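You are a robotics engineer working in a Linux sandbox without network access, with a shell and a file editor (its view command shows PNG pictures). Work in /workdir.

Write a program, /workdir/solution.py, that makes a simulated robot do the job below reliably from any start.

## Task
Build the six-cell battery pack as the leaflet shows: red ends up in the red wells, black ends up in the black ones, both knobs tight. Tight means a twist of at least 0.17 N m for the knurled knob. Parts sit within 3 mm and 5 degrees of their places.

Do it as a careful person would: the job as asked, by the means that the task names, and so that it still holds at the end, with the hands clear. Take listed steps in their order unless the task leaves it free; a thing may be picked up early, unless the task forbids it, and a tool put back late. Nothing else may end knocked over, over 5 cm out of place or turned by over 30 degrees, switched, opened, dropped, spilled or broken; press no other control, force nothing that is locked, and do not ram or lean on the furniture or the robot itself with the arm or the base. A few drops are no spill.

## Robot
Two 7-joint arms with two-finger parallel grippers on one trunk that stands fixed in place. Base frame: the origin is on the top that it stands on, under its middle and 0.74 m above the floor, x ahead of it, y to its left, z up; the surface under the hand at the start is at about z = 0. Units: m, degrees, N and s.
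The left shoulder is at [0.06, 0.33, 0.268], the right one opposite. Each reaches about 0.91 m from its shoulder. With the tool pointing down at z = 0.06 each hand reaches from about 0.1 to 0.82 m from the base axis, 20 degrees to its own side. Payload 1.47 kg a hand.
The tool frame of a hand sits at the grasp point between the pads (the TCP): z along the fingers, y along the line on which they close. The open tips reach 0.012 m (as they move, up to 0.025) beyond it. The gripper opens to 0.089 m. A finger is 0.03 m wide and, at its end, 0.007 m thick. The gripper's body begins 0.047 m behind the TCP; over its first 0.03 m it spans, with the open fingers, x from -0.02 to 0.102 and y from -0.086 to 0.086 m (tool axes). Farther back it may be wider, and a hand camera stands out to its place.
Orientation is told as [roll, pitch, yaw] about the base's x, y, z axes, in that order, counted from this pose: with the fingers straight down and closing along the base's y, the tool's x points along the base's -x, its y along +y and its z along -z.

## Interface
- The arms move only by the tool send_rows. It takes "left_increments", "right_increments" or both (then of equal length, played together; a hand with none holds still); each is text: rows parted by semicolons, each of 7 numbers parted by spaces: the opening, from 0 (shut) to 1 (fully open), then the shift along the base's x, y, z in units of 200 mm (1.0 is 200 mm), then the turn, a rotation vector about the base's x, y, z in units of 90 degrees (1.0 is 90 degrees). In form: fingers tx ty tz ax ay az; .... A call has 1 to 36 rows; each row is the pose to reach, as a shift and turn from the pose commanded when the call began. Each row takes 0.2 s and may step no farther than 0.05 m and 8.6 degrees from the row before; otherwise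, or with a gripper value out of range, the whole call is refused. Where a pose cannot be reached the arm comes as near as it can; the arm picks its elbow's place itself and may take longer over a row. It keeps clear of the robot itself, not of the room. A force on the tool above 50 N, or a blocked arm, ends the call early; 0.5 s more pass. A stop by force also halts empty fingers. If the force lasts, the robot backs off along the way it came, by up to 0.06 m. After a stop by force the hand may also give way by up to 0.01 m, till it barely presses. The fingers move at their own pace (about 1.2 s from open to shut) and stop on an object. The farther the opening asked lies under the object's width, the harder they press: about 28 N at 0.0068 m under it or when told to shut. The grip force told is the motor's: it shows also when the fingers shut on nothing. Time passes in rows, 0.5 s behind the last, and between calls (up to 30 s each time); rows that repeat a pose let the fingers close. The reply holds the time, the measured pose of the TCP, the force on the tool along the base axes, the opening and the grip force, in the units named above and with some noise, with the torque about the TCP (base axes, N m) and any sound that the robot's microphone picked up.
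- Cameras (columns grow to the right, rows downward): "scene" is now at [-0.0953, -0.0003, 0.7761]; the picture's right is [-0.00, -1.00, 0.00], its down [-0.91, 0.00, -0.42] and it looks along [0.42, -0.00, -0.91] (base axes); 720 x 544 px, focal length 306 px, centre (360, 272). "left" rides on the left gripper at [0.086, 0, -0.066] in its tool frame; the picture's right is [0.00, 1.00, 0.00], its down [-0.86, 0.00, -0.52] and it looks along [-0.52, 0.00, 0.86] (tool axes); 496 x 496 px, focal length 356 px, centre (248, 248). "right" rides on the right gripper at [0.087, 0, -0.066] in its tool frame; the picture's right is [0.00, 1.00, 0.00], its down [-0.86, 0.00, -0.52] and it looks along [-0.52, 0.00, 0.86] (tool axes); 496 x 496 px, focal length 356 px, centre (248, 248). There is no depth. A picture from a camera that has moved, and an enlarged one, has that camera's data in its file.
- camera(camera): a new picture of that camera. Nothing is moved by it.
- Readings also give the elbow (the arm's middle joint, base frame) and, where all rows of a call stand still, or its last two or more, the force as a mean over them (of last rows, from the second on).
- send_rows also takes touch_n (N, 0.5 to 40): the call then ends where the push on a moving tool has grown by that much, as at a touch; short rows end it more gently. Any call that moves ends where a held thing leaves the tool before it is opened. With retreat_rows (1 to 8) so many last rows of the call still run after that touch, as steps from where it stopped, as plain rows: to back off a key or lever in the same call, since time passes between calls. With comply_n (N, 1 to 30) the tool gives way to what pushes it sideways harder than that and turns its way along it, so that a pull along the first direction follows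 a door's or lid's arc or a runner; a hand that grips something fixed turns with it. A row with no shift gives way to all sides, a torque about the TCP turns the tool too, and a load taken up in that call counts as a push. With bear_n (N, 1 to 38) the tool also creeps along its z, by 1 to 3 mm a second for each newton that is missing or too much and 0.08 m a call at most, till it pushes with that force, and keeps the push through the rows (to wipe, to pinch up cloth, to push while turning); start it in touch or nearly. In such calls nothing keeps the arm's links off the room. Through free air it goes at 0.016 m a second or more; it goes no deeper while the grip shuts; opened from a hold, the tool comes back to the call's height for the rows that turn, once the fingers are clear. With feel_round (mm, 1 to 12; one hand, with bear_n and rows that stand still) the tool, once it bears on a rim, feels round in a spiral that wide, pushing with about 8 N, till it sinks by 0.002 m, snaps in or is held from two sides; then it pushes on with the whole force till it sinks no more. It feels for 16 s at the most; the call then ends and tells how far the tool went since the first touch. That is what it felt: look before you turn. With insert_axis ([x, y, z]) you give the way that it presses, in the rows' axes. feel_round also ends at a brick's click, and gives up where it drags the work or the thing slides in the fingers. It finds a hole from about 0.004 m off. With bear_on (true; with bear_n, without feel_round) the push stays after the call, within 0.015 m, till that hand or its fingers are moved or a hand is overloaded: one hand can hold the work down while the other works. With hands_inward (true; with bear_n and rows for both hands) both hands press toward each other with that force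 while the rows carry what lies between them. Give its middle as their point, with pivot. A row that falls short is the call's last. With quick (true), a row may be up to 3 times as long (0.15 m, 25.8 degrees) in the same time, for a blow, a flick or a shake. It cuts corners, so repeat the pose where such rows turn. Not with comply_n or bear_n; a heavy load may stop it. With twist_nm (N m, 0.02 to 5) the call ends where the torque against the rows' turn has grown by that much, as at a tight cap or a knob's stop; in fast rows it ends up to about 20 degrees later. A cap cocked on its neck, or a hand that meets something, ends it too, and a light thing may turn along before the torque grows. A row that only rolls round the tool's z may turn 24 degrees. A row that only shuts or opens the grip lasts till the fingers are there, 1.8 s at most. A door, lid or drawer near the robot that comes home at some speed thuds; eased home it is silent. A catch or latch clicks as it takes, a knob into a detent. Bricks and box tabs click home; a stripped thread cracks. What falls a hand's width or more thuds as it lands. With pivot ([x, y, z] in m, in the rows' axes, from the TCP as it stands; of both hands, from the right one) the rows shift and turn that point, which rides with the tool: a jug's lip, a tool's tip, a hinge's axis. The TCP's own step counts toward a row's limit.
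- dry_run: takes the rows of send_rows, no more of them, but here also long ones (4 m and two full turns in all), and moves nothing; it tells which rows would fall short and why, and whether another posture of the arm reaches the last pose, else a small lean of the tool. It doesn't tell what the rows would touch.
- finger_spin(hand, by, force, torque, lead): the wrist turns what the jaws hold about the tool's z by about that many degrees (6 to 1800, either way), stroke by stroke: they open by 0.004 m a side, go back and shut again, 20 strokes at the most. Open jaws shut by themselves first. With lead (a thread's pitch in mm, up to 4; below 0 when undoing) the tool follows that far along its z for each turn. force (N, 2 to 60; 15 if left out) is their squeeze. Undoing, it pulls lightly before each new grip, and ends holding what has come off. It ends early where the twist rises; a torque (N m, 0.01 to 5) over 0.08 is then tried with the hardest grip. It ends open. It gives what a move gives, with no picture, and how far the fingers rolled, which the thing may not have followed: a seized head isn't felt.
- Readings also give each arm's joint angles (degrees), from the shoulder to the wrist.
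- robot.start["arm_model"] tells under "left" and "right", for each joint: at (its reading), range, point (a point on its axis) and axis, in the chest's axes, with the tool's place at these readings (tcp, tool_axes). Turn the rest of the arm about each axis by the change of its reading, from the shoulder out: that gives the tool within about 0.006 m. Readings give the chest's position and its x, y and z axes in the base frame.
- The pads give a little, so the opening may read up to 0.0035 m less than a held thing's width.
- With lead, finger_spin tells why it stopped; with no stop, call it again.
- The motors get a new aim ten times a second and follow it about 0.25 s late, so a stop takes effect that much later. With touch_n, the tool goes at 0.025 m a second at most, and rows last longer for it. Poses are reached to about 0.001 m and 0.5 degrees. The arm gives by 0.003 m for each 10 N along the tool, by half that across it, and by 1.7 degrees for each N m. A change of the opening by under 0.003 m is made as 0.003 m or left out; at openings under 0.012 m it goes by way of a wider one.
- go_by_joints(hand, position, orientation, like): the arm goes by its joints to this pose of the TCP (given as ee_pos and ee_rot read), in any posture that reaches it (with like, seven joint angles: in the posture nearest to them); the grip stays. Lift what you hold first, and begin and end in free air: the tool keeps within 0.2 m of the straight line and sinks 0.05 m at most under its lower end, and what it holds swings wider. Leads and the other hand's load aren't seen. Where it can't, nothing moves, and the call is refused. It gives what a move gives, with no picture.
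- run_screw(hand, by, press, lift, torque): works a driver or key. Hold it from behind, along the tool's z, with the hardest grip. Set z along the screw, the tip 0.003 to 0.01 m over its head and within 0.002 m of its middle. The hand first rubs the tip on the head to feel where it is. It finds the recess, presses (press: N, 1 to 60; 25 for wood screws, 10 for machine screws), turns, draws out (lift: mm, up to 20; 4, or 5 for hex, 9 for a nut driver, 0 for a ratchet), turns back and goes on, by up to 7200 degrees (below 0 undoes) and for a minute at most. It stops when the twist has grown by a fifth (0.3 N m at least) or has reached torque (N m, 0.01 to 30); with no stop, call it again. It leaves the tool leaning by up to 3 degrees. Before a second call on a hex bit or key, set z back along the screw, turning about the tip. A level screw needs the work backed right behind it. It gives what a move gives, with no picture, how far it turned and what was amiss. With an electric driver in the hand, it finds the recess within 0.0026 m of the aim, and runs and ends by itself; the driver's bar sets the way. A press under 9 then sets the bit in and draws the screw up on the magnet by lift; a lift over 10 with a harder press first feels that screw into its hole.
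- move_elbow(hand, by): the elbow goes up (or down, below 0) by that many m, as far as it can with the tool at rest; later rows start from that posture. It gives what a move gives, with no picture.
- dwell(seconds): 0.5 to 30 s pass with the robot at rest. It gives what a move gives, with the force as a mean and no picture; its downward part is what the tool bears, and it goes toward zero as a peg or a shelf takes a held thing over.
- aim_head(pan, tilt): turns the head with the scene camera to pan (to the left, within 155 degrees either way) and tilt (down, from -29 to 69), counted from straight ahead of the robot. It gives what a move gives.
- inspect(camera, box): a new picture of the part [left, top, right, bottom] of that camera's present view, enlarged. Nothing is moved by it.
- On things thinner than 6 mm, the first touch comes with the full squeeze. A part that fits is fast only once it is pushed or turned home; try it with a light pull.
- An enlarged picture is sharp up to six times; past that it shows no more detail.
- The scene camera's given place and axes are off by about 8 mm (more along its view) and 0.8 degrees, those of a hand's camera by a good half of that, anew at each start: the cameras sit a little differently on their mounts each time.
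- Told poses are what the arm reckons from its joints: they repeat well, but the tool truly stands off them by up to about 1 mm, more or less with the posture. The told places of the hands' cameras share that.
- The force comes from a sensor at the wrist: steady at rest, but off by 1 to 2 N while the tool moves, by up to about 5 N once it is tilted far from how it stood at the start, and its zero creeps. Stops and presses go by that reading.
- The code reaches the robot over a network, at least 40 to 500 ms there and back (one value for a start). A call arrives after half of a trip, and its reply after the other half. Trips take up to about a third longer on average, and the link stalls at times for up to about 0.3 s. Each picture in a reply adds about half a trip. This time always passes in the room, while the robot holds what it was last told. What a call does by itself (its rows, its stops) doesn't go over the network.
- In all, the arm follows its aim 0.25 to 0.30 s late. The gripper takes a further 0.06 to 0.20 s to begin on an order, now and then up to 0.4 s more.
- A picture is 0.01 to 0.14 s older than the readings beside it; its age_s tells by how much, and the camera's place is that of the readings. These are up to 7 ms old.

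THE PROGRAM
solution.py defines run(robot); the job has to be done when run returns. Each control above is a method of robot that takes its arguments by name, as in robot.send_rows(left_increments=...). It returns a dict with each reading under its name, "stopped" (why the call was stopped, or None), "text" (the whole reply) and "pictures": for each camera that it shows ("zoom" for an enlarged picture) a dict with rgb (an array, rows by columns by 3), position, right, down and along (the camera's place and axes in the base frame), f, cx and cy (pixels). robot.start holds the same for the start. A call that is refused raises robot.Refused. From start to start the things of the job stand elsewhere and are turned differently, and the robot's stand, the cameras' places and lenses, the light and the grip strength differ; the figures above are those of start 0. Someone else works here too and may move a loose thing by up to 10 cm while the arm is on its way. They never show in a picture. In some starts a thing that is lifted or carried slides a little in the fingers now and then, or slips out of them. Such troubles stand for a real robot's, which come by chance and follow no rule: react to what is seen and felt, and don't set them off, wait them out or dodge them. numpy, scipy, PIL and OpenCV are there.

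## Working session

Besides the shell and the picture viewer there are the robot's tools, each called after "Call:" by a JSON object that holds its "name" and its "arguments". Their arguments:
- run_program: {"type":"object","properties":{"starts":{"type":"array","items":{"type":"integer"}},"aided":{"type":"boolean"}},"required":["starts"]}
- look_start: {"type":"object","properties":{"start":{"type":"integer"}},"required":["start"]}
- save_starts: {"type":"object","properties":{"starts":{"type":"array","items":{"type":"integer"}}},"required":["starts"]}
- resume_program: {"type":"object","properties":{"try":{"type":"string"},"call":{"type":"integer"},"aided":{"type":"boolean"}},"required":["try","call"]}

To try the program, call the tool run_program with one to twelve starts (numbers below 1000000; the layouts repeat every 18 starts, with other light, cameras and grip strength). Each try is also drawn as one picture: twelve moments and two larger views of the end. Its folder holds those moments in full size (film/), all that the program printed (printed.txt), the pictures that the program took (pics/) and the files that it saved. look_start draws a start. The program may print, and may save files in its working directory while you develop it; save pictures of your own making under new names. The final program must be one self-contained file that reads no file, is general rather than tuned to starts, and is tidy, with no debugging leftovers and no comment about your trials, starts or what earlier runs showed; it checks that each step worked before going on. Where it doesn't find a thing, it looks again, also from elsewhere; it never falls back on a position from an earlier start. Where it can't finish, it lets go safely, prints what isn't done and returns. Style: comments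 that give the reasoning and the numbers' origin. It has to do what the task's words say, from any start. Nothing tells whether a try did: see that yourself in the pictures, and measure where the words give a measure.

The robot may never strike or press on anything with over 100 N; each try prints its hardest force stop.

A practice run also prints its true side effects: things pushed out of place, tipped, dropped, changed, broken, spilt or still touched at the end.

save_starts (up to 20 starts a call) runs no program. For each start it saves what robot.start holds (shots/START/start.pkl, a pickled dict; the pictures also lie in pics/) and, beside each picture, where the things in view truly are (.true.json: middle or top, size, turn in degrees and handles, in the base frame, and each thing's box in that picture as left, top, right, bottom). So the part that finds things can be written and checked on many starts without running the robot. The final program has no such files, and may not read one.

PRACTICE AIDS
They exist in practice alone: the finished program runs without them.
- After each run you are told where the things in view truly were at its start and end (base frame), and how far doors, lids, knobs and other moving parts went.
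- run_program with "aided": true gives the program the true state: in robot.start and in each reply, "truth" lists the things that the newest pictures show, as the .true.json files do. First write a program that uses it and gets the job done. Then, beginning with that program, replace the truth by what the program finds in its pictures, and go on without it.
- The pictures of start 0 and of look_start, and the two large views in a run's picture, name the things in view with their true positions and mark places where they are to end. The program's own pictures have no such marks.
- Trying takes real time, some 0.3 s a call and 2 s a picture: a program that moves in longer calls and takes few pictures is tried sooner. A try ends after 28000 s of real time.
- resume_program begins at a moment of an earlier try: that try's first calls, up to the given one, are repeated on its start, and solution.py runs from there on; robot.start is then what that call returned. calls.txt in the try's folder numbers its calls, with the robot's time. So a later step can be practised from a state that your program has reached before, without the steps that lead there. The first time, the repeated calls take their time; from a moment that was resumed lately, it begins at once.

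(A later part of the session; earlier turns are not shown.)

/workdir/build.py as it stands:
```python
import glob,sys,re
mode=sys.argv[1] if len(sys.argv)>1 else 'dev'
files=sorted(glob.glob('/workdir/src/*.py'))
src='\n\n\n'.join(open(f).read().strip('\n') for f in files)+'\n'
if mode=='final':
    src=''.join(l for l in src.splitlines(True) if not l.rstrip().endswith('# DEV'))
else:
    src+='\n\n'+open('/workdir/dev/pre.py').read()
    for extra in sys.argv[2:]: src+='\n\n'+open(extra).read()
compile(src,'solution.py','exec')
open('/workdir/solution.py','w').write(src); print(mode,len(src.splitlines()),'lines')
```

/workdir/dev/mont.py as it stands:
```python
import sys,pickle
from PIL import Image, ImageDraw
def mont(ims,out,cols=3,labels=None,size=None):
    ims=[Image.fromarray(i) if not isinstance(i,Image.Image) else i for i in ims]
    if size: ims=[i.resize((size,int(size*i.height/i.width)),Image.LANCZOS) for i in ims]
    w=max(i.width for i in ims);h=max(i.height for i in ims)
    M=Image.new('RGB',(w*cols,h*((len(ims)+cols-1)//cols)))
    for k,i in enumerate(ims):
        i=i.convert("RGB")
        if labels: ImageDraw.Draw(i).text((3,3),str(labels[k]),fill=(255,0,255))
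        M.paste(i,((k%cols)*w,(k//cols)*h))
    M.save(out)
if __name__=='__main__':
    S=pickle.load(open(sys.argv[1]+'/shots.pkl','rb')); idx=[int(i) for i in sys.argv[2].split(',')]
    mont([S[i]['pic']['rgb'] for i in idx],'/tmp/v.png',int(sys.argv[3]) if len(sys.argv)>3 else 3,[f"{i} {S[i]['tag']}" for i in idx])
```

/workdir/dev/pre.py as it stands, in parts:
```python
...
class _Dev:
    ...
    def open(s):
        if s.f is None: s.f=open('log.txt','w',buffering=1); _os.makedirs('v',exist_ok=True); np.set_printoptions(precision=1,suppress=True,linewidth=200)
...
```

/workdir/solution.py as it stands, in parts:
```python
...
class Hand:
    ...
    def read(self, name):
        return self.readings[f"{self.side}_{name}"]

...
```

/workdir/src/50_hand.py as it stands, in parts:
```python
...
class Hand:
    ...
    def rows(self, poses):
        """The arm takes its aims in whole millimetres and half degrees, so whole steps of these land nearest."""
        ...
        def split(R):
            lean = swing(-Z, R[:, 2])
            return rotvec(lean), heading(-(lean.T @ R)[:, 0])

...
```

```bash
cd /workdir; cat runs/048_start159/printed.txt | cut -c1-900; grep -E "finger_spin|PRINT" runs/048_start159/log.txt | cut -c1-700; python3 build.py final; cmp solution.py /tmp/final_047.py && echo same
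```

```text
   0.0 PRINT tcp [ 0.3 -0.1  0.1]
   0.0 PRINT before [('pack cover', None, None), ('knurled knob', None, None), ('knurled knob', None, None)]
1798.9     .1 r finger_spin x1 {'hand': 'right', 'by': 90, 'force': 20, 'torque': 0.18} (320.5 -78.5 138.2|y25.8 t179.8) op 35.9 g 0 F [ 0.6 -0.  -0.3] M [ 1.  9. -1.] q [ -3 -19  46 146  18  48   4] e0.56 the twist at the wrist rose to the torque asked for fingers rolled: 1.0 strokes: 2
1798.9 PRINT spin 0 the twist at the wrist rose to the torque asked for {'fingers rolled': 1.0}
1808.0 PRINT touch False
1821.1     .5 r finger_spin x1 {'hand': 'right', 'by': 90, 'force': 20, 'torque': 0.18} (321.0 17.0 138.0|y9.2 t179.6) op 37.8 g 0 F [ 0.5 -0.  -0.4] M [1. 7. 0.] q [ -3   1  56 133  -1  47  45] e0.56 the twist at the wrist rose to the torque asked for fingers rolled: 17.0 strokes: 2
1821.1 PRINT spin 1 the twist at the wrist rose to the torque asked for {'fingers rolled': 17.0}
1837.5 PRINT after [('pack cover', None, None), ('knurled knob', None, None), ('knurled knob', None, None)]
final 2405 lines
same
```

Call:
{"name": "run_program", "arguments": {"starts": [169,170,171,172,173,174,175,176,177,178,179,180]}}

```text
start 169: the program ran to its end; ended at 1890 s after 928 calls; force stops 0; side effects: none; picture: runs/049_start169/film.png
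truly, at the start (base frame, m): round cell middle [0.256, 0.181, 0.047], turned 35.0 degrees; round cell middle [0.189, 0.315, 0.01], turned 0.0 degrees; round cell middle [0.285, 0.115, 0.047], turned 10.0 degrees; round cell middle [0.355, 0.21, 0.047], turned 60.0 degrees; round cell middle [0.355, 0.15, 0.047], turned 110.0 degrees; round cell middle [0.377, -0.01, 0.047], turned 138.0 degrees; cell grid middle [0.38, -0.182, 0.019], turned -85.0 degrees; contact bridge middle [0.165, -0.16, 0.011], turned -6.0 degrees; contact bridge middle [0.239, -0.297, 0.018], turned -39.0 degrees; contact bridge middle [0.393, -0.304, 0.018], turned -19.0 degrees; pack cover middle [0.25, -0.18, 0.025], turned -90.0 degrees; knurled knob middle [0.14, 0.232, 0.007], turned -110.0 degrees; knurled knob middle [0.247, 0.102, 0.019], turned 6.0 degrees; pack leaflet middle [0.553, 0.006, 0.133], turned -93.0 degrees; pack kit board middle [0.3, -0.03, 0.017], turned -90.0 degrees; cell carrier middle [0.27, -0.023, 0.063], turned -90.0 degrees
truly, at the end (base frame, m): round cell middle [0.258, -0.055, 0.051], turned 158.0 degrees; round cell middle [0.257, -0.03, 0.051], turned -100.0 degrees; round cell middle [0.282, -0.055, 0.051], turned -25.0 degrees; round cell middle [0.257, -0.005, 0.051], turned 146.0 degrees; cell grid middle [0.27, -0.03, 0.083], turned -90.0 degrees; contact bridge middle [0.271, -0.056, 0.092], turned -90.0 degrees; pack cover middle [0.27, -0.03, 0.104], turned -90.0 degrees; knurled knob middle [0.27, -0.078, 0.115], turned -115.0 degrees; knurled knob middle [0.27, 0.018, 0.115], turned -34.0 degrees; ball bearing middle [0.245, -0.66, 0.023], turned -90.0 degrees; brass spacer middle [0.34, -0.66, 0.024], turned -90.0 degrees; motor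 jig middle [0.28, -0.8, 0.043], turned -90.0 degrees; blue plug middle [0.362, 0.648, 0.008], turned -180.0 degrees; stator parts board middle [0.3, -0.61, 0.017], turned -90.0 degrees; wound stator middle [0.331, -0.581, 0.025], turned -55.0 degrees; ball bearing middle [0.245, -0.555, 0.023], turned -90.0 degrees
Trying again: the left arm did not get freely to a pose.
The pack is built and both knobs are tight.

start 170: the program ran to its end; ended at 1614 s after 718 calls; force stops 0; side effects: none; picture: runs/049_start170/film.png
truly, at the start (base frame, m): round cell middle [0.295, 0.116, 0.047], turned 162.0 degrees; round cell middle [0.238, 0.18, 0.047], turned -41.0 degrees; round cell middle [0.335, 0.165, 0.047], turned 10.0 degrees; round cell middle [0.405, 0.26, 0.047], turned 60.0 degrees; round cell middle [0.405, 0.2, 0.047], turned 110.0 degrees; round cell middle [0.386, -0.015, 0.047], turned 151.0 degrees; cell grid middle [0.391, -0.116, 0.019], turned -118.0 degrees; contact bridge middle [0.219, -0.275, 0.014], turned 65.0 degrees; contact bridge middle [0.348, -0.223, 0.018], turned 13.0 degrees; contact bridge middle [0.416, -0.285, 0.018], turned 172.0 degrees; pack cover middle [0.3, -0.13, 0.025], turned -90.0 degrees; knurled knob middle [0.363, 0.301, 0.019], turned -11.0 degrees; knurled knob middle [0.232, 0.1, 0.019], turned 42.0 degrees; pack leaflet middle [0.603, 0.002, 0.133], turned -86.0 degrees; cell carrier middle [0.32, 0.027, 0.063], turned -90.0 degrees; pack kit board middle [0.35, 0.02, 0.017], turned -90.0 degrees
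truly, at the end (base frame, m): round cell middle [0.307, -0.005, 0.051], turned -150.0 degrees; round cell middle [0.333, -0.005, 0.051], turned -151.0 degrees; round cell middle [0.307, 0.02, 0.051], turned -60.0 degrees; round cell middle [0.333, 0.045, 0.051], turned -30.0 degrees; round cell middle [0.307, 0.045, 0.051], turned 82.0 degrees; cell grid middle [0.32, 0.02, 0.083], turned -90.0 degrees; pack cover middle [0.32, 0.02, 0.104], turned -90.0 degrees; knurled knob middle [0.32, -0.028, 0.115], turned 147.0 degrees; knurled knob middle [0.32, 0.068, 0.115], turned -17.0 degrees; motor jig middle [0.33, -0.75, 0.043], turned -90.0 degrees; ball bearing middle [0.295, -0.61, 0.023], turned -90.0 degrees; brass spacer middle [0.39, -0.61, 0.024], turned -90.0 degrees; blue plug middle [0.412, 0.698, 0.008], turned 180.0 degrees; stator parts board middle [0.35, -0.56, 0.017], turned -90.0 degrees; ball bearing middle [0.295, -0.505, 0.023], turned -90.0 degrees; wound stator middle [0.381, -0.531, 0.025], turned -55.0 degrees
Trying again: the grid has moved.
The pack is built and both knobs are tight.

start 171: the program ran to its end; ended at 1740 s after 997 calls; force stops 0; side effects: none; picture: runs/049_start171/film.png
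truly, at the start (base frame, m): round cell middle [0.448, 0.292, 0.047], turned 144.0 degrees; round cell middle [0.255, 0.096, 0.047], turned 55.0 degrees; round cell middle [0.335, 0.165, 0.047], turned 10.0 degrees; round cell middle [0.405, 0.26, 0.047], turned 60.0 degrees; round cell middle [0.405, 0.2, 0.047], turned 110.0 degrees; round cell middle [0.446, 0.02, 0.047], turned 40.0 degrees; cell grid middle [0.405, -0.13, 0.019], turned -90.0 degrees; contact bridge middle [0.278, -0.295, 0.016], turned -5.0 degrees; contact bridge middle [0.328, -0.237, 0.018], turned -31.0 degrees; contact bridge middle [0.451, -0.304, 0.011], turned 75.0 degrees; pack cover middle [0.3, -0.13, 0.025], turned -90.0 degrees; knurled knob middle [0.347, 0.125, 0.019], turned 162.0 degrees; knurled knob middle [0.222, -0.043, 0.013], turned -159.0 degrees; pack leaflet middle [0.598, 0.013, 0.133], turned -91.0 degrees; cell carrier middle [0.32, 0.027, 0.063], turned -90.0 degrees; pack kit board middle [0.35, 0.02, 0.017], turned -90.0 degrees
truly, at the end (base frame, m): round cell middle [0.332, 0.02, 0.051], turned 144.0 degrees; round cell middle [0.307, 0.045, 0.051], turned 21.0 degrees; round cell middle [0.333, -0.005, 0.051], turned 14.0 degrees; round cell middle [0.332, 0.045, 0.051], turned 45.0 degrees; round cell middle [0.307, 0.02, 0.051], turned 106.0 degrees; round cell middle [0.307, -0.005, 0.051], turned 23.0 degrees; cell grid middle [0.319, 0.02, 0.083], turned -90.0 degrees; pack cover middle [0.32, 0.02, 0.104], turned -90.0 degrees; knurled knob middle [0.319, 0.068, 0.115], turned 130.0 degrees; knurled knob middle [0.32, -0.028, 0.115], turned -156.0 degrees; motor jig middle [0.33, -0.75, 0.043], turned -90.0 degrees; ball bearing middle [0.295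, -0.61, 0.023], turned -90.0 degrees; brass spacer middle [0.39, -0.61, 0.024], turned -90.0 degrees; blue plug middle [0.412, 0.698, 0.008], turned -180.0 degrees; stator parts board middle [0.35, -0.56, 0.017], turned -90.0 degrees; ball bearing middle [0.295, -0.505, 0.023], turned -90.0 degrees
Trying again: the left arm was stopped: stopped in row 5 (left hand): the held thing left the tool; the commanded pose is now the measured one.
Trying again: the bridge has moved.
The pack is built and both knobs are tight.

start 172: the program ran to its end; ended at 1817 s after 888 calls; force stops 0; side effects: none; picture: runs/049_start172/film.png
truly, at the start (base frame, m): round cell middle [0.24, 0.316, 0.047], turned -133.0 degrees; round cell middle [0.269, 0.121, 0.047], turned 42.0 degrees; round cell middle [0.335, 0.165, 0.047], turned 10.0 degrees; round cell middle [0.405, 0.26, 0.047], turned 60.0 degrees; round cell middle [0.405, 0.2, 0.047], turned 110.0 degrees; round cell middle [0.38, 0.006, 0.047], turned -116.0 degrees; cell grid middle [0.405, -0.13, 0.019], turned -90.0 degrees; contact bridge middle [0.256, -0.017, 0.018], turned -47.0 degrees; contact bridge middle [0.212, -0.212, 0.011], turned 177.0 degrees; contact bridge middle [0.356, -0.253, 0.018], turned 81.0 degrees; pack cover middle [0.3, -0.13, 0.025], turned -90.0 degrees; knurled knob middle [0.222, 0.229, 0.014], turned -142.0 degrees; knurled knob middle [0.427, 0.313, 0.019], turned 76.0 degrees; cell carrier middle [0.32, 0.027, 0.063], turned -90.0 degrees; pack kit board middle [0.35, 0.02, 0.017], turned -90.0 degrees; pack leaflet middle [0.598, 0.029, 0.133], turned -89.0 degrees
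truly, at the end (base frame, m): round cell middle [0.307, -0.005, 0.051], turned 179.0 degrees; round cell middle [0.333, 0.045, 0.051], turned 26.0 degrees; round cell middle [0.308, 0.021, 0.051], turned 52.0 degrees; round cell middle [0.332, -0.005, 0.051], turned 103.0 degrees; round cell middle [0.308, 0.046, 0.051], turned 154.0 degrees; cell grid middle [0.32, 0.021, 0.083], turned -90.0 degrees; pack cover middle [0.32, 0.021, 0.104], turned -91.0 degrees; knurled knob middle [0.319, -0.028, 0.115], turned 35.0 degrees; knurled knob middle [0.32, 0.068, 0.115], turned 161.0 degrees; motor jig middle [0.33, -0.75, 0.043], turned -90.0 degrees; ball bearing middle [0.295, -0.61, 0.023], turned -90.0 degrees; brass spacer middle [0.39, -0.61, 0.024], turned -90.0 degrees; blue plug middle [0.412, 0.698, 0.008], turned -180.0 degrees; stator parts board middle [0.35, -0.56, 0.017], turned -90.0 degrees; ball bearing middle [0.295, -0.505, 0.023], turned -90.0 degrees; wound stator middle [0.381, -0.531, 0.025], turned -55.0 degrees
The pack is built and both knobs are tight.

start 173: the program ran to its end; ended at 2127 s after 1185 calls; force stops 0; side effects: none; picture: runs/049_start173/film.png
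truly, at the start (base frame, m): round cell middle [0.206, 0.372, 0.011], turned 38.0 degrees; round cell middle [0.242, 0.032, 0.047], turned 111.0 degrees; round cell middle [0.335, 0.165, 0.047], turned 10.0 degrees; round cell middle [0.405, 0.26, 0.047], turned 60.0 degrees; round cell middle [0.405, 0.2, 0.047], turned 110.0 degrees; round cell middle [0.421, 0.036, 0.047], turned 79.0 degrees; cell grid middle [0.42, -0.157, 0.019], turned 93.0 degrees; contact bridge middle [0.225, -0.14, 0.016], turned -113.0 degrees; contact bridge middle [0.33, -0.229, 0.018], turned 16.0 degrees; contact bridge middle [0.378, -0.282, 0.018], turned 4.0 degrees; pack cover middle [0.3, -0.13, 0.025], turned -90.0 degrees; knurled knob middle [0.316, 0.116, 0.019], turned -103.0 degrees; knurled knob middle [0.222, 0.242, 0.013], turned 111.0 degrees; cell carrier middle [0.32, 0.027, 0.063], turned -90.0 degrees; pack leaflet middle [0.608, 0.009, 0.133], turned -88.0 degrees; pack kit board middle [0.35, 0.02, 0.017], turned -90.0 degrees
truly, at the end (base frame, m): round cell middle [0.332, -0.005, 0.051], turned 172.0 degrees; round cell middle [0.333, 0.02, 0.051], turned 46.0 degrees; round cell middle [0.307, -0.005, 0.051], turned 167.0 degrees; round cell middle [0.308, 0.02, 0.051], turned -57.0 degrees; round cell middle [0.333, 0.045, 0.051], turned 8.0 degrees; round cell middle [0.307, 0.045, 0.051], turned -6.0 degrees; cell grid middle [0.32, 0.02, 0.083], turned 90.0 degrees; pack cover middle [0.319, 0.02, 0.104], turned -90.0 degrees; knurled knob middle [0.319, -0.028, 0.116], turned -140.0 degrees; knurled knob middle [0.32, 0.068, 0.115], turned -38.0 degrees; motor jig middle [0.33, -0.75, 0.043], turned -90.0 degrees; ball bearing middle [0.295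, -0.61, 0.023], turned -90.0 degrees; brass spacer middle [0.39, -0.61, 0.024], turned -90.0 degrees; blue plug middle [0.412, 0.698, 0.008], turned 180.0 degrees; stator parts board middle [0.35, -0.56, 0.017], turned -90.0 degrees; ball bearing middle [0.295, -0.505, 0.023], turned -90.0 degrees
Trying again: the left arm was stopped: stopped in row 9 (left hand): the held thing left the tool; the commanded pose is now the measured one.
Trying again: the left arm was stopped on its way: stopped in row 6 (left hand): the held thing left the tool; the commanded pose is now the measured one.
The pack is built and both knobs are tight.

start 174: the program ran to its end; ended at 1641 s after 815 calls; force stops 0; side effects: none; picture: runs/049_start174/film.png
truly, at the start (base frame, m): round cell middle [0.241, 0.025, 0.047], turned -102.0 degrees; round cell middle [0.194, 0.107, 0.01], turned -93.0 degrees; round cell middle [0.335, 0.115, 0.047], turned 10.0 degrees; round cell middle [0.405, 0.21, 0.047], turned 60.0 degrees; round cell middle [0.405, 0.15, 0.047], turned 110.0 degrees; round cell middle [0.439, -0.204, 0.047], turned 27.0 degrees; cell grid middle [0.414, -0.017, 0.019], turned 96.0 degrees; contact bridge middle [0.265, -0.355, 0.011], turned 96.0 degrees; contact bridge middle [0.385, -0.321, 0.018], turned 118.0 degrees; contact bridge middle [0.419, -0.261, 0.018], turned -8.0 degrees; pack cover middle [0.3, -0.18, 0.025], turned -90.0 degrees; knurled knob middle [0.279, 0.091, 0.019], turned -115.0 degrees; knurled knob middle [0.265, 0.187, 0.019], turned -74.0 degrees; cell carrier middle [0.32, -0.023, 0.063], turned -90.0 degrees; pack kit board middle [0.35, -0.03, 0.017], turned -90.0 degrees; pack leaflet middle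 [0.598, 0.044, 0.133], turned -87.0 degrees
truly, at the end (base frame, m): round cell middle [0.307, -0.004, 0.051], turned 133.0 degrees; round cell middle [0.307, -0.055, 0.051], turned 137.0 degrees; round cell middle [0.332, -0.054, 0.051], turned -114.0 degrees; round cell middle [0.333, -0.004, 0.051], turned -83.0 degrees; round cell middle [0.307, -0.029, 0.051], turned -20.0 degrees; cell grid middle [0.32, -0.029, 0.083], turned 90.0 degrees; pack cover middle [0.32, -0.029, 0.104], turned -90.0 degrees; knurled knob middle [0.32, -0.077, 0.115], turned 33.0 degrees; knurled knob middle [0.32, 0.019, 0.115], turned -113.0 degrees; ball bearing middle [0.295, -0.66, 0.023], turned -90.0 degrees; yellow plug middle [0.332, 0.72, 0.006], turned -180.0 degrees; motor jig middle [0.33, -0.8, 0.043], turned -90.0 degrees; brass spacer middle [0.39, -0.66, 0.024], turned -90.0 degrees; stator parts board middle [0.35, -0.61, 0.017], turned -90.0 degrees; ball bearing middle [0.295, -0.555, 0.023], turned -90.0 degrees; blue plug middle [0.412, 0.648, 0.008], turned -180.0 degrees
Trying again: the grid has moved.
The pack is built and both knobs are tight.

start 175: the program ran to its end; ended at 2029 s after 933 calls; force stops 0; side effects: none; picture: runs/049_start175/film.png
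truly, at the start (base frame, m): round cell middle [0.257, 0.252, 0.047], turned -49.0 degrees; round cell middle [0.241, -0.128, 0.047], turned -74.0 degrees; round cell middle [0.335, 0.115, 0.047], turned 10.0 degrees; round cell middle [0.405, 0.21, 0.047], turned 60.0 degrees; round cell middle [0.405, 0.15, 0.047], turned 110.0 degrees; round cell middle [0.369, -0.241, 0.047], turned 0.0 degrees; cell grid middle [0.412, -0.128, 0.019], turned -59.0 degrees; contact bridge middle [0.272, -0.325, 0.018], turned -58.0 degrees; contact bridge middle [0.247, 0.015, 0.018], turned 15.0 degrees; contact bridge middle [0.437, -0.284, 0.018], turned -21.0 degrees; pack cover middle [0.3, -0.18, 0.025], turned -90.0 degrees; knurled knob middle [0.265, 0.205, 0.019], turned -90.0 degrees; knurled knob middle [0.303, 0.288, 0.013], turned 109.0 degrees; cell carrier middle [0.32, -0.024, 0.063], turned -90.0 degrees; pack kit board middle [0.35, -0.03, 0.017], turned -90.0 degrees; pack leaflet middle [0.612, -0.093, 0.133], turned -88.0 degrees
truly, at the end (base frame, m): round cell middle [0.307, -0.055, 0.051], turned 30.0 degrees; round cell middle [0.307, -0.03, 0.051], turned 61.0 degrees; round cell middle [0.332, -0.005, 0.051], turned 50.0 degrees; round cell middle [0.332, -0.055, 0.051], turned 72.0 degrees; round cell middle [0.307, -0.005, 0.051], turned 71.0 degrees; cell grid middle [0.32, -0.029, 0.083], turned 90.0 degrees; contact bridge middle [0.32, -0.055, 0.092], turned -90.0 degrees; pack cover middle [0.319, -0.03, 0.104], turned -90.0 degrees; knurled knob middle [0.32, 0.018, 0.115], turned 91.0 degrees; knurled knob middle [0.32, -0.078, 0.115], turned -4.0 degrees; ball bearing middle [0.295, -0.66, 0.023], turned -90.0 degrees; motor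 jig middle [0.33, -0.8, 0.043], turned -90.0 degrees; brass spacer middle [0.39, -0.66, 0.024], turned -90.0 degrees; stator parts board middle [0.35, -0.61, 0.017], turned -90.0 degrees; ball bearing middle [0.295, -0.555, 0.023], turned -90.0 degrees; blue plug middle [0.412, 0.648, 0.008], turned 180.0 degrees
Trying again: the left arm was stopped on its way: stopped in row 3 (left hand): the held thing left the tool; the commanded pose is now the measured one.
Trying again: the bridge does not go in.
The pack is built and both knobs are tight.

start 176: the program ran to its end; ended at 1396 s after 779 calls; force stops 0; side effects: none; picture: runs/049_start176/film.png
truly, at the start (base frame, m): round cell middle [0.187, 0.258, 0.047], turned -69.0 degrees; round cell middle [0.207, 0.118, 0.047], turned -132.0 degrees; round cell middle [0.285, 0.165, 0.047], turned 10.0 degrees; round cell middle [0.355, 0.26, 0.047], turned 60.0 degrees; round cell middle [0.355, 0.2, 0.047], turned 110.0 degrees; round cell middle [0.388, 0.07, 0.047], turned 176.0 degrees; cell grid middle [0.355, -0.13, 0.019], turned -90.0 degrees; contact bridge middle [0.389, -0.235, 0.018], turned 146.0 degrees; contact bridge middle [0.307, -0.291, 0.016], turned 5.0 degrees; contact bridge middle [0.318, -0.229, 0.018], turned 82.0 degrees; pack cover middle [0.25, -0.13, 0.025], turned -90.0 degrees; knurled knob middle [0.194, -0.004, 0.019], turned 145.0 degrees; knurled knob middle [0.188, 0.051, 0.019], turned 32.0 degrees; pack leaflet middle [0.549, -0.035, 0.133], turned -94.0 degrees; cell carrier middle [0.27, 0.027, 0.063], turned -90.0 degrees; pack kit board middle [0.3, 0.02, 0.017], turned -90.0 degrees
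truly, at the end (base frame, m): round cell middle [0.257, -0.005, 0.051], turned -146.0 degrees; round cell middle [0.282, 0.045, 0.051], turned -161.0 degrees; round cell middle [0.257, 0.02, 0.051], turned -93.0 degrees; round cell middle [0.282, -0.004, 0.051], turned -57.0 degrees; round cell middle [0.258, 0.045, 0.051], turned 98.0 degrees; cell grid middle [0.27, 0.02, 0.083], turned -90.0 degrees; contact bridge middle [0.271, -0.005, 0.092], turned -90.0 degrees; pack cover middle [0.27, 0.02, 0.104], turned -90.0 degrees; knurled knob middle [0.27, 0.068, 0.115], turned -23.0 degrees; knurled knob middle [0.27, -0.028, 0.115], turned -158.0 degrees; motor jig middle [0.28, -0.75, 0.043], turned -90.0 degrees; ball bearing middle [0.245, -0.61, 0.023], turned -90.0 degrees; blue plug middle [0.362, 0.698, 0.008], turned 180.0 degrees; brass spacer middle [0.34, -0.61, 0.024], turned -90.0 degrees; axle collar middle [0.245, -0.895, 0.022], turned -90.0 degrees; stator parts board middle [0.3, -0.56, 0.017], turned -90.0 degrees
Trying again: the knob has moved.
The pack is built and both knobs are tight.

start 177: the program ran to its end; ended at 1604 s after 827 calls; force stops 0; side effects: none; picture: runs/049_start177/film.png
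truly, at the start (base frame, m): round cell middle [0.305, 0.24, 0.047], turned 89.0 degrees; round cell middle [0.302, 0.185, 0.047], turned -164.0 degrees; round cell middle [0.335, 0.115, 0.047], turned 10.0 degrees; round cell middle [0.405, 0.21, 0.047], turned 60.0 degrees; round cell middle [0.405, 0.15, 0.047], turned 110.0 degrees; round cell middle [0.431, -0.044, 0.047], turned 100.0 degrees; cell grid middle [0.405, -0.18, 0.019], turned -90.0 degrees; contact bridge middle [0.432, -0.348, 0.014], turned -124.0 degrees; contact bridge middle [0.285, -0.324, 0.018], turned 134.0 degrees; contact bridge middle [0.232, -0.141, 0.018], turned -27.0 degrees; pack cover middle [0.3, -0.18, 0.025], turned -90.0 degrees; knurled knob middle [0.393, 0.296, 0.012], turned -4.0 degrees; knurled knob middle [0.255, -0.058, 0.019], turned 132.0 degrees; cell carrier middle [0.32, -0.023, 0.063], turned -90.0 degrees; pack leaflet middle [0.604, 0.038, 0.133], turned -89.0 degrees; pack kit board middle [0.35, -0.03, 0.017], turned -90.0 degrees
truly, at the end (base frame, m): round cell middle [0.308, -0.005, 0.051], turned -75.0 degrees; round cell middle [0.333, -0.03, 0.051], turned 98.0 degrees; round cell middle [0.307, -0.03, 0.051], turned -121.0 degrees; round cell middle [0.333, -0.005, 0.051], turned -85.0 degrees; round cell middle [0.332, -0.055, 0.051], turned -7.0 degrees; round cell middle [0.307, -0.055, 0.051], turned -168.0 degrees; cell grid middle [0.321, -0.03, 0.083], turned -90.0 degrees; contact bridge middle [0.32, -0.054, 0.092], turned 90.0 degrees; pack cover middle [0.32, -0.03, 0.104], turned -90.0 degrees; knurled knob middle [0.32, -0.078, 0.115], turned -43.0 degrees; knurled knob middle [0.32, 0.018, 0.115], turned 19.0 degrees; ball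 bearing middle [0.295, -0.66, 0.023], turned -90.0 degrees; motor jig middle [0.33, -0.8, 0.043], turned -90.0 degrees; brass spacer middle [0.39, -0.66, 0.024], turned -90.0 degrees; stator parts board middle [0.35, -0.61, 0.017], turned -90.0 degrees; ball bearing middle [0.295, -0.555, 0.023], turned -90.0 degrees
Trying again: the bridge has moved.
The pack is built and both knobs are tight.

start 178: the program ran to its end; ended at 2153 s after 1256 calls; force stops 0; side effects: none; picture: runs/049_start178/film.png
truly, at the start (base frame, m): round cell middle [0.29, 0.263, 0.047], turned -150.0 degrees; round cell middle [0.333, 0.064, 0.047], turned -80.0 degrees; round cell middle [0.335, 0.115, 0.047], turned 10.0 degrees; round cell middle [0.405, 0.21, 0.047], turned 60.0 degrees; round cell middle [0.405, 0.15, 0.047], turned 110.0 degrees; round cell middle [0.39, 0.056, 0.047], turned 116.0 degrees; cell grid middle [0.405, -0.18, 0.019], turned -90.0 degrees; contact bridge middle [0.274, -0.319, 0.018], turned -119.0 degrees; contact bridge middle [0.376, -0.314, 0.018], turned 110.0 degrees; contact bridge middle [0.226, -0.228, 0.016], turned -125.0 degrees; pack cover middle [0.3, -0.18, 0.025], turned -90.0 degrees; knurled knob middle [0.222, 0.201, 0.013], turned 118.0 degrees; knurled knob middle [0.29, 0.108, 0.019], turned -136.0 degrees; pack leaflet middle [0.589, -0.16, 0.133], turned -91.0 degrees; cell carrier middle [0.32, -0.023, 0.063], turned -90.0 degrees; pack kit board middle [0.35, -0.03, 0.017], turned -90.0 degrees
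truly, at the end (base frame, m): round cell middle [0.308, -0.055, 0.051], turned -146.0 degrees; round cell middle [0.333, -0.03, 0.051], turned -53.0 degrees; round cell middle [0.307, -0.03, 0.051], turned 29.0 degrees; round cell middle [0.333, -0.005, 0.051], turned 32.0 degrees; round cell middle [0.332, -0.055, 0.051], turned 100.0 degrees; round cell middle [0.308, -0.005, 0.051], turned 69.0 degrees; cell grid middle [0.32, -0.03, 0.083], turned -90.0 degrees; pack cover middle [0.32, -0.029, 0.104], turned -90.0 degrees; knurled knob middle [0.32, -0.078, 0.115], turned -92.0 degrees; knurled knob middle [0.32, 0.018, 0.115], turned 36.0 degrees; ball bearing middle [0.295, -0.66, 0.023], turned -90.0 degrees; motor jig middle [0.33, -0.8, 0.043], turned -90.0 degrees; brass spacer middle [0.39, -0.66, 0.024], turned -90.0 degrees; stator parts board middle [0.35, -0.61, 0.017], turned -90.0 degrees; ball bearing middle [0.295, -0.555, 0.023], turned -90.0 degrees; blue plug middle [0.412, 0.648, 0.008], turned -180.0 degrees
Trying again: the left arm was stopped on its way: stopped in row 5 (left hand): the held thing left the tool; the commanded pose is now the measured one.
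Trying again: the right arm was stopped on its way: stopped in row 8 (right hand): the held thing left the tool; the commanded pose is now the measured one.
Trying again: the cover does not go in.
Trying again: the right arm was stopped: stopped in row 29 (right hand): the held thing left the tool; the commanded pose is now the measured one.
Trying again: the cover does not go in.
Trying again: the left arm was stopped on its way: stopped in row 5 (left hand): the held thing left the tool; the commanded pose is now the measured one.
The pack is built and both knobs are tight.

start 179: the program ran to its end; ended at 1674 s after 938 calls; force stops 0; side effects: none; picture: runs/049_start179/film.png
truly, at the start (base frame, m): round cell middle [0.301, 0.385, 0.047], turned -174.0 degrees; round cell middle [0.245, 0.224, 0.047], turned -19.0 degrees; round cell middle [0.335, 0.265, 0.047], turned 10.0 degrees; round cell middle [0.405, 0.36, 0.047], turned 60.0 degrees; round cell middle [0.405, 0.3, 0.047], turned 110.0 degrees; round cell middle [0.418, 0.084, 0.047], turned 88.0 degrees; cell grid middle [0.4, -0.068, 0.019], turned -166.0 degrees; contact bridge middle [0.24, 0.017, 0.018], turned -20.0 degrees; contact bridge middle [0.277, -0.141, 0.018], turned 129.0 degrees; contact bridge middle [0.433, -0.156, 0.018], turned 117.0 degrees; pack cover middle [0.3, -0.03, 0.025], turned -90.0 degrees; knurled knob middle [0.284, 0.276, 0.019], turned 69.0 degrees; knurled knob middle [0.407, 0.425, 0.019], turned -3.0 degrees; pack leaflet middle [0.588, 0.151, 0.133], turned -91.0 degrees; cell carrier middle [0.32, 0.127, 0.063], turned -90.0 degrees; pack kit board middle [0.35, 0.12, 0.017], turned -90.0 degrees
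truly, at the end (base frame, m): round cell middle [0.308, 0.095, 0.051], turned 130.0 degrees; round cell middle [0.332, 0.12, 0.051], turned -45.0 degrees; round cell middle [0.307, 0.12, 0.051], turned -55.0 degrees; round cell middle [0.332, 0.095, 0.051], turned -37.0 degrees; round cell middle [0.333, 0.145, 0.051], turned 38.0 degrees; cell grid middle [0.32, 0.12, 0.083], turned 90.0 degrees; contact bridge middle [0.319, 0.096, 0.092], turned 89.0 degrees; pack cover middle [0.319, 0.12, 0.104], turned -91.0 degrees; knurled knob middle [0.319, 0.072, 0.115], turned 175.0 degrees; knurled knob middle [0.32, 0.168, 0.115], turned 12.0 degrees; axle collar middle [0.295, -0.795, 0.022], turned -90.0 degrees; rotor bell middle [0.385, -0.8, 0.033], turned -90.0 degrees; motor jig middle [0.33, -0.65, 0.043], turned -90.0 degrees; rotor parts board middle [0.35, -0.84, 0.017], turned -90.0 degrees; ball bearing middle [0.295, -0.51, 0.023], turned -90.0 degrees; brass spacer middle [0.39, -0.51, 0.024], turned -90.0 degrees
Trying again: the bridge has moved.
Trying again: the bridge is not where it was seen.
Trying again: the left arm was stopped on its way: stopped in row 8 (left hand): the held thing left the tool; the commanded pose is now the measured one.
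The pack is built and both knobs are tight.

start 180: the program ran to its end; ended at 1833 s after 1005 calls; force stops 0; side effects: none; picture: runs/049_start180/film.png
truly, at the start (base frame, m): round cell middle [0.143, 0.077, 0.01], turned -93.0 degrees; round cell middle [0.138, 0.167, 0.011], turned -92.0 degrees; round cell middle [0.285, 0.165, 0.047], turned 10.0 degrees; round cell middle [0.355, 0.26, 0.047], turned 60.0 degrees; round cell middle [0.355, 0.2, 0.047], turned 110.0 degrees; round cell middle [0.379, 0.112, 0.047], turned -93.0 degrees; cell grid middle [0.371, 0.0, 0.019], turned -86.0 degrees; contact bridge middle [0.267, -0.296, 0.016], turned 17.0 degrees; contact bridge middle [0.177, -0.078, 0.016], turned -52.0 degrees; contact bridge middle [0.385, -0.252, 0.018], turned -160.0 degrees; pack cover middle [0.25, -0.13, 0.025], turned -90.0 degrees; knurled knob middle [0.255, 0.29, 0.019], turned 110.0 degrees; knurled knob middle [0.397, 0.282, 0.019], turned -172.0 degrees; pack leaflet middle [0.552, 0.0, 0.133], turned -92.0 degrees; pack kit board middle [0.3, 0.02, 0.017], turned -90.0 degrees; cell carrier middle [0.27, 0.027, 0.063], turned -90.0 degrees
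truly, at the end (base frame, m): round cell middle [0.258, -0.005, 0.051], turned -53.0 degrees; round cell middle [0.282, -0.004, 0.051], turned 14.0 degrees; round cell middle [0.257, 0.021, 0.051], turned 51.0 degrees; round cell middle [0.282, 0.045, 0.051], turned 109.0 degrees; round cell middle [0.257, 0.045, 0.051], turned -116.0 degrees; cell grid middle [0.27, 0.021, 0.083], turned -90.0 degrees; pack cover middle [0.269, 0.021, 0.104], turned -90.0 degrees; knurled knob middle [0.27, 0.068, 0.115], turned 59.0 degrees; knurled knob middle [0.27, -0.028, 0.116], turned 4.0 degrees; motor jig middle [0.28, -0.75, 0.043], turned -90.0 degrees; ball bearing middle [0.245, -0.61, 0.023], turned -90.0 degrees; blue plug middle [0.362, 0.698, 0.008], turned 180.0 degrees; brass spacer middle [0.34, -0.61, 0.024], turned -90.0 degrees; axle collar middle [0.245, -0.895, 0.022], turned -90.0 degrees; stator parts board middle [0.3, -0.56, 0.017], turned -90.0 degrees; wound stator middle [0.331, -0.531, 0.025], turned -55.0 degrees
Trying again: the cell has moved.
The pack is built and both knobs are tight.
```

```bash
cd /workdir/dev; export OMP_NUM_THREADS=1; cat ../runs/049_start180/pics/$(ls ../runs/049_start180/pics | grep json | sed -n 100p); echo; cat > t_check.py <<'E'
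import glob,json,sys,numpy as np,cv2
from PIL import Image
from mont import mont
C={157:(.32,-.03),158:(.27,.02),159:(.32,-.03),160:(.32,-.03),161:(.32,.12),162:(.27,.02),163:(.32,-.08),164:(.27,-.03),165:(.27,.02),166:(.32,.02),167:(.32,.02),168:(.32,.02),169:(.27,-.03),170:(.32,.02),171:(.32,.02),172:(.32,.02),173:(.32,.02),174:(.32,-.03),175:(.32,-.03),176:(.27,.02),177:(.32,-.03),178:(.32,-.03),179:(.32,.12),180:(.27,.02)}
A,B,L=[],[],[]
for s,c in C.items():
    r=glob.glob(f'/workdir/runs/04[79]_start{s}')[0]; rows=[]
    for f in sorted(glob.glob(r+'/pics/*_zoom.json'),key=lambda f:int(f.split('/')[-1].split('_')[0])):
        j=json.load(open(f)); p=np.array(j['position'])
        if p[2]>0.5: continue
        d=np.array([*c,0.08])-p; z=d@j['along']
        if z<0.05: continue
        im=np.array(Image.open(f[:-4]+'png').convert('RGB')); h,w=im.shape[:2]
        u,v=j['cx']+j['f']*(d@j['right'])/z,j['cy']+j['f']*(d@j['down'])/z
        rad=j['f']*0.03/z
        if abs(u-w/2)>0.12*w or abs(v-h/2)>0.12*h or rad>0.25*w: continue
        P=cv2.cvtColor(im[int(v-rad):int(v+rad),int(u-rad):int(u+rad)],cv2.COLOR_RGB2HSV).astype(int)
        orange=((P[...,0]>5)&(P[...,0]<16)&(P[...,1]>170)&(P[...,2]>90)).mean()
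        blue=((P[...,0]>100)&(P[...,0]<130)&(P[...,1]>70)).mean()
        rows.append((f,orange,blue,im))
    k=next(i for i,x in enumerate(rows) if x[1]>0.22 and i>12)
    # the review looks are the last two pack-centred pictures before the grid is fetched
    n=[int(x[0].split('/')[-1].split('_')[0]) for x in rows]
    a=max(i for i in range(k) if n[i+1]-n[i]>18)
    A.append(rows[a][3]); B.append(max(rows[k:],key=lambda x:x[2])[3]); L.append(s)
mont(A,'/tmp/a.png',6,L,250); mont(B,'/tmp/b.png',6,L,250)
E
python3 t_check.py
```

```text
{"position": [0.2851, -0.0906, 0.2012], "right": [-0.9997, -0.0184, 0.0131], "down": [-0.0091, 0.8598, 0.5106], "along": [-0.0206, 0.5104, -0.8597], "f": 695.3, "cx": 251.9, "cy": 247.0, "age_s": 0.084}Traceback (most recent call last):
  File "/workdir/dev/t_check.py", line 21, in <module>
    k=next(i for i,x in enumerate(rows) if x[1]>0.22 and i>12)
StopIteration
```

```bash
cd /workdir/dev; export OMP_NUM_THREADS=1; sed -i 's/    k=next(i for i,x in enumerate(rows) if x\[1\]>0.22 and i>12)/    top=max(x[1] for x in rows); k=next(i for i,x in enumerate(rows) if x[1]>0.6*top and i>8)/; s/P\[...,0\]>5)&(P\[...,0\]<16)&(P\[...,1\]>170)/P[...,0]>4)\&(P[...,0]<15)\&(P[...,1]>150)/' t_check.py; python3 t_check.py
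```

```text
(no output)
```

View /tmp/a.png

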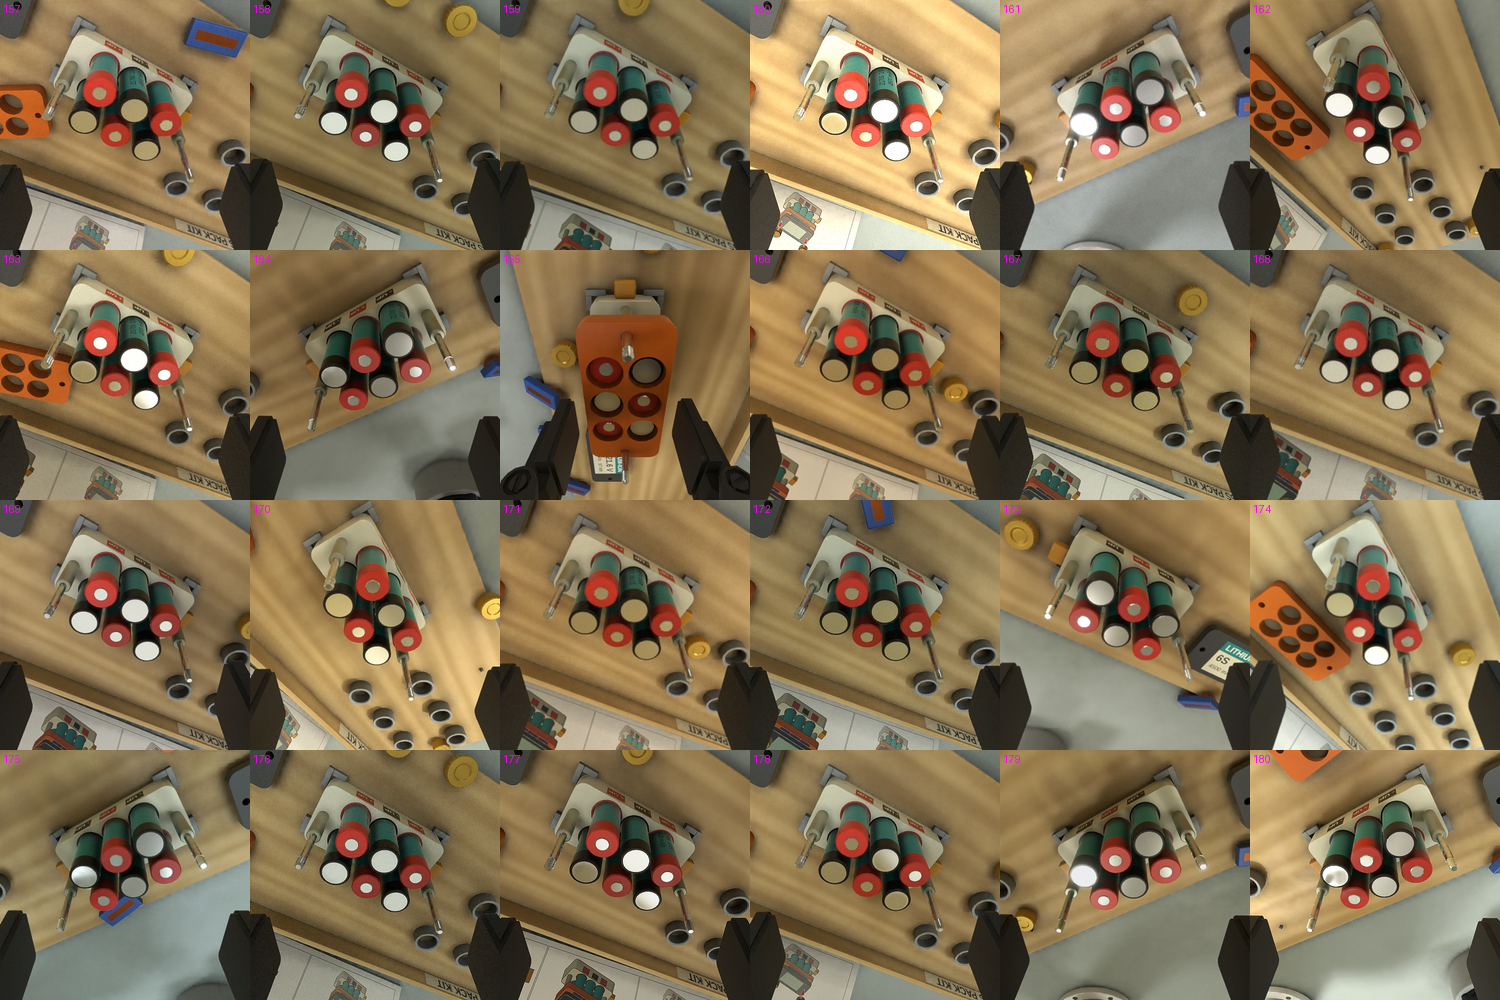

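View /tmp/b.png

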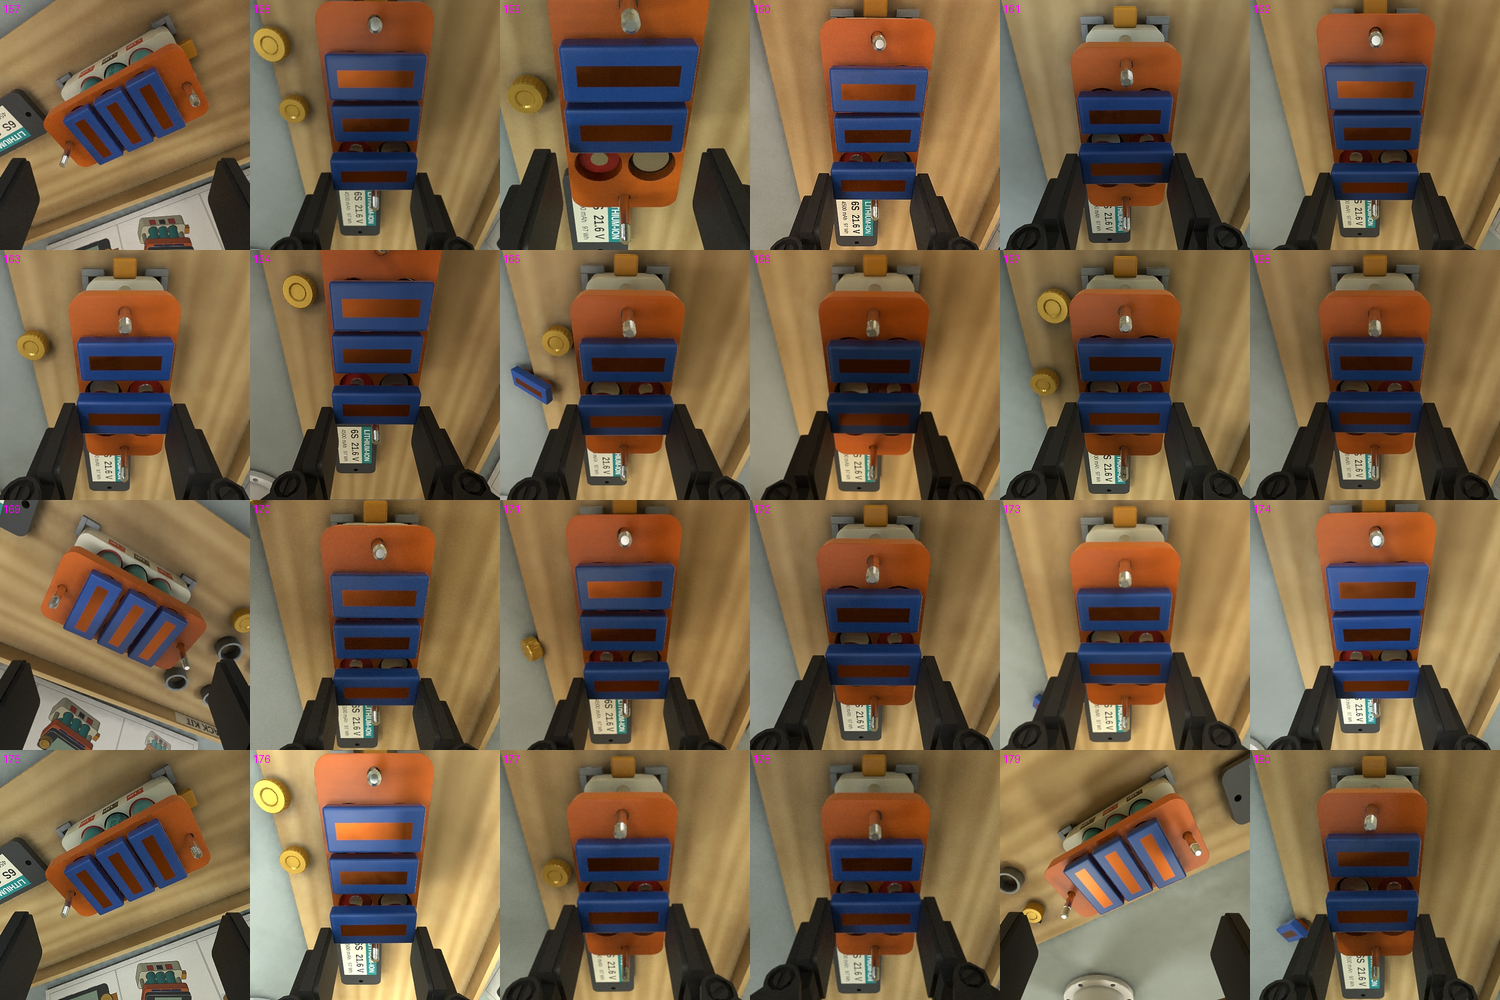

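```bash
cd /workdir/dev; export OMP_NUM_THREADS=1; python3 - <<'E'
s=open('t_check.py').read()
s=s.replace("B.append(max(rows[k:],key=lambda x:x[2])[3])","B.append(rows[max(i for i in range(k,len(rows)-1) if rows[i][2]>0.12 and n[i+1]-n[i]>18)][3])")
open('t_check.py','w').write(s)
E
python3 t_check.py; cd ..; cmp solution.py /tmp/final_047.py && cmp solution.py runs/049_start180/solution.py && echo same; grep -nE "DEV|open\(|import " solution.py; grep -niE "#.*(trial|start [0-9]|earlier run|tries showed)" solution.py; for r in runs/04[79]_*; do echo -n "${r##*start}:$(grep -c 'left the tool' $r/printed.txt) "; done
```

```text
same
9:import contextlib
10:import copy
11:import functools
12:import itertools
13:import re
15:import cv2
16:import numpy as np
17:from scipy.ndimage import gaussian_filter
18:from scipy.spatial import ConvexHull
19:from scipy.spatial.transform import Rotation
157:0 158:0 159:2 160:0 161:0 162:0 163:0 164:0 165:0 166:1 167:1 168:2 169:0 170:0 171:1 172:0 173:2 174:0 175:1 176:0 177:0 178:4 179:1 180:0 
```

View /tmp/b.png

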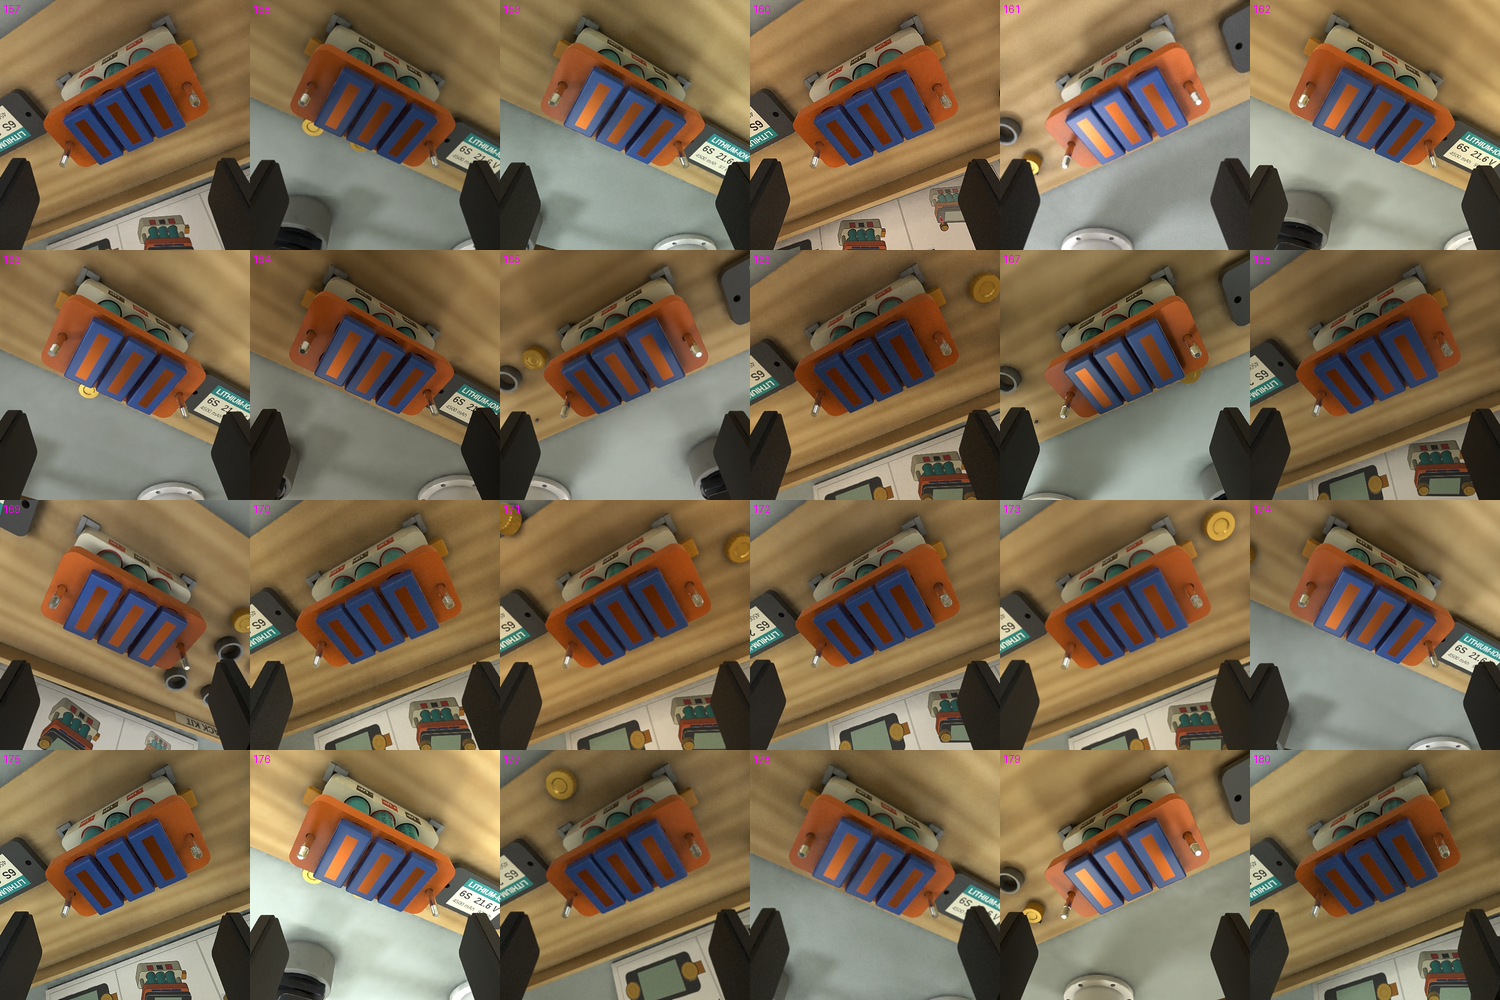

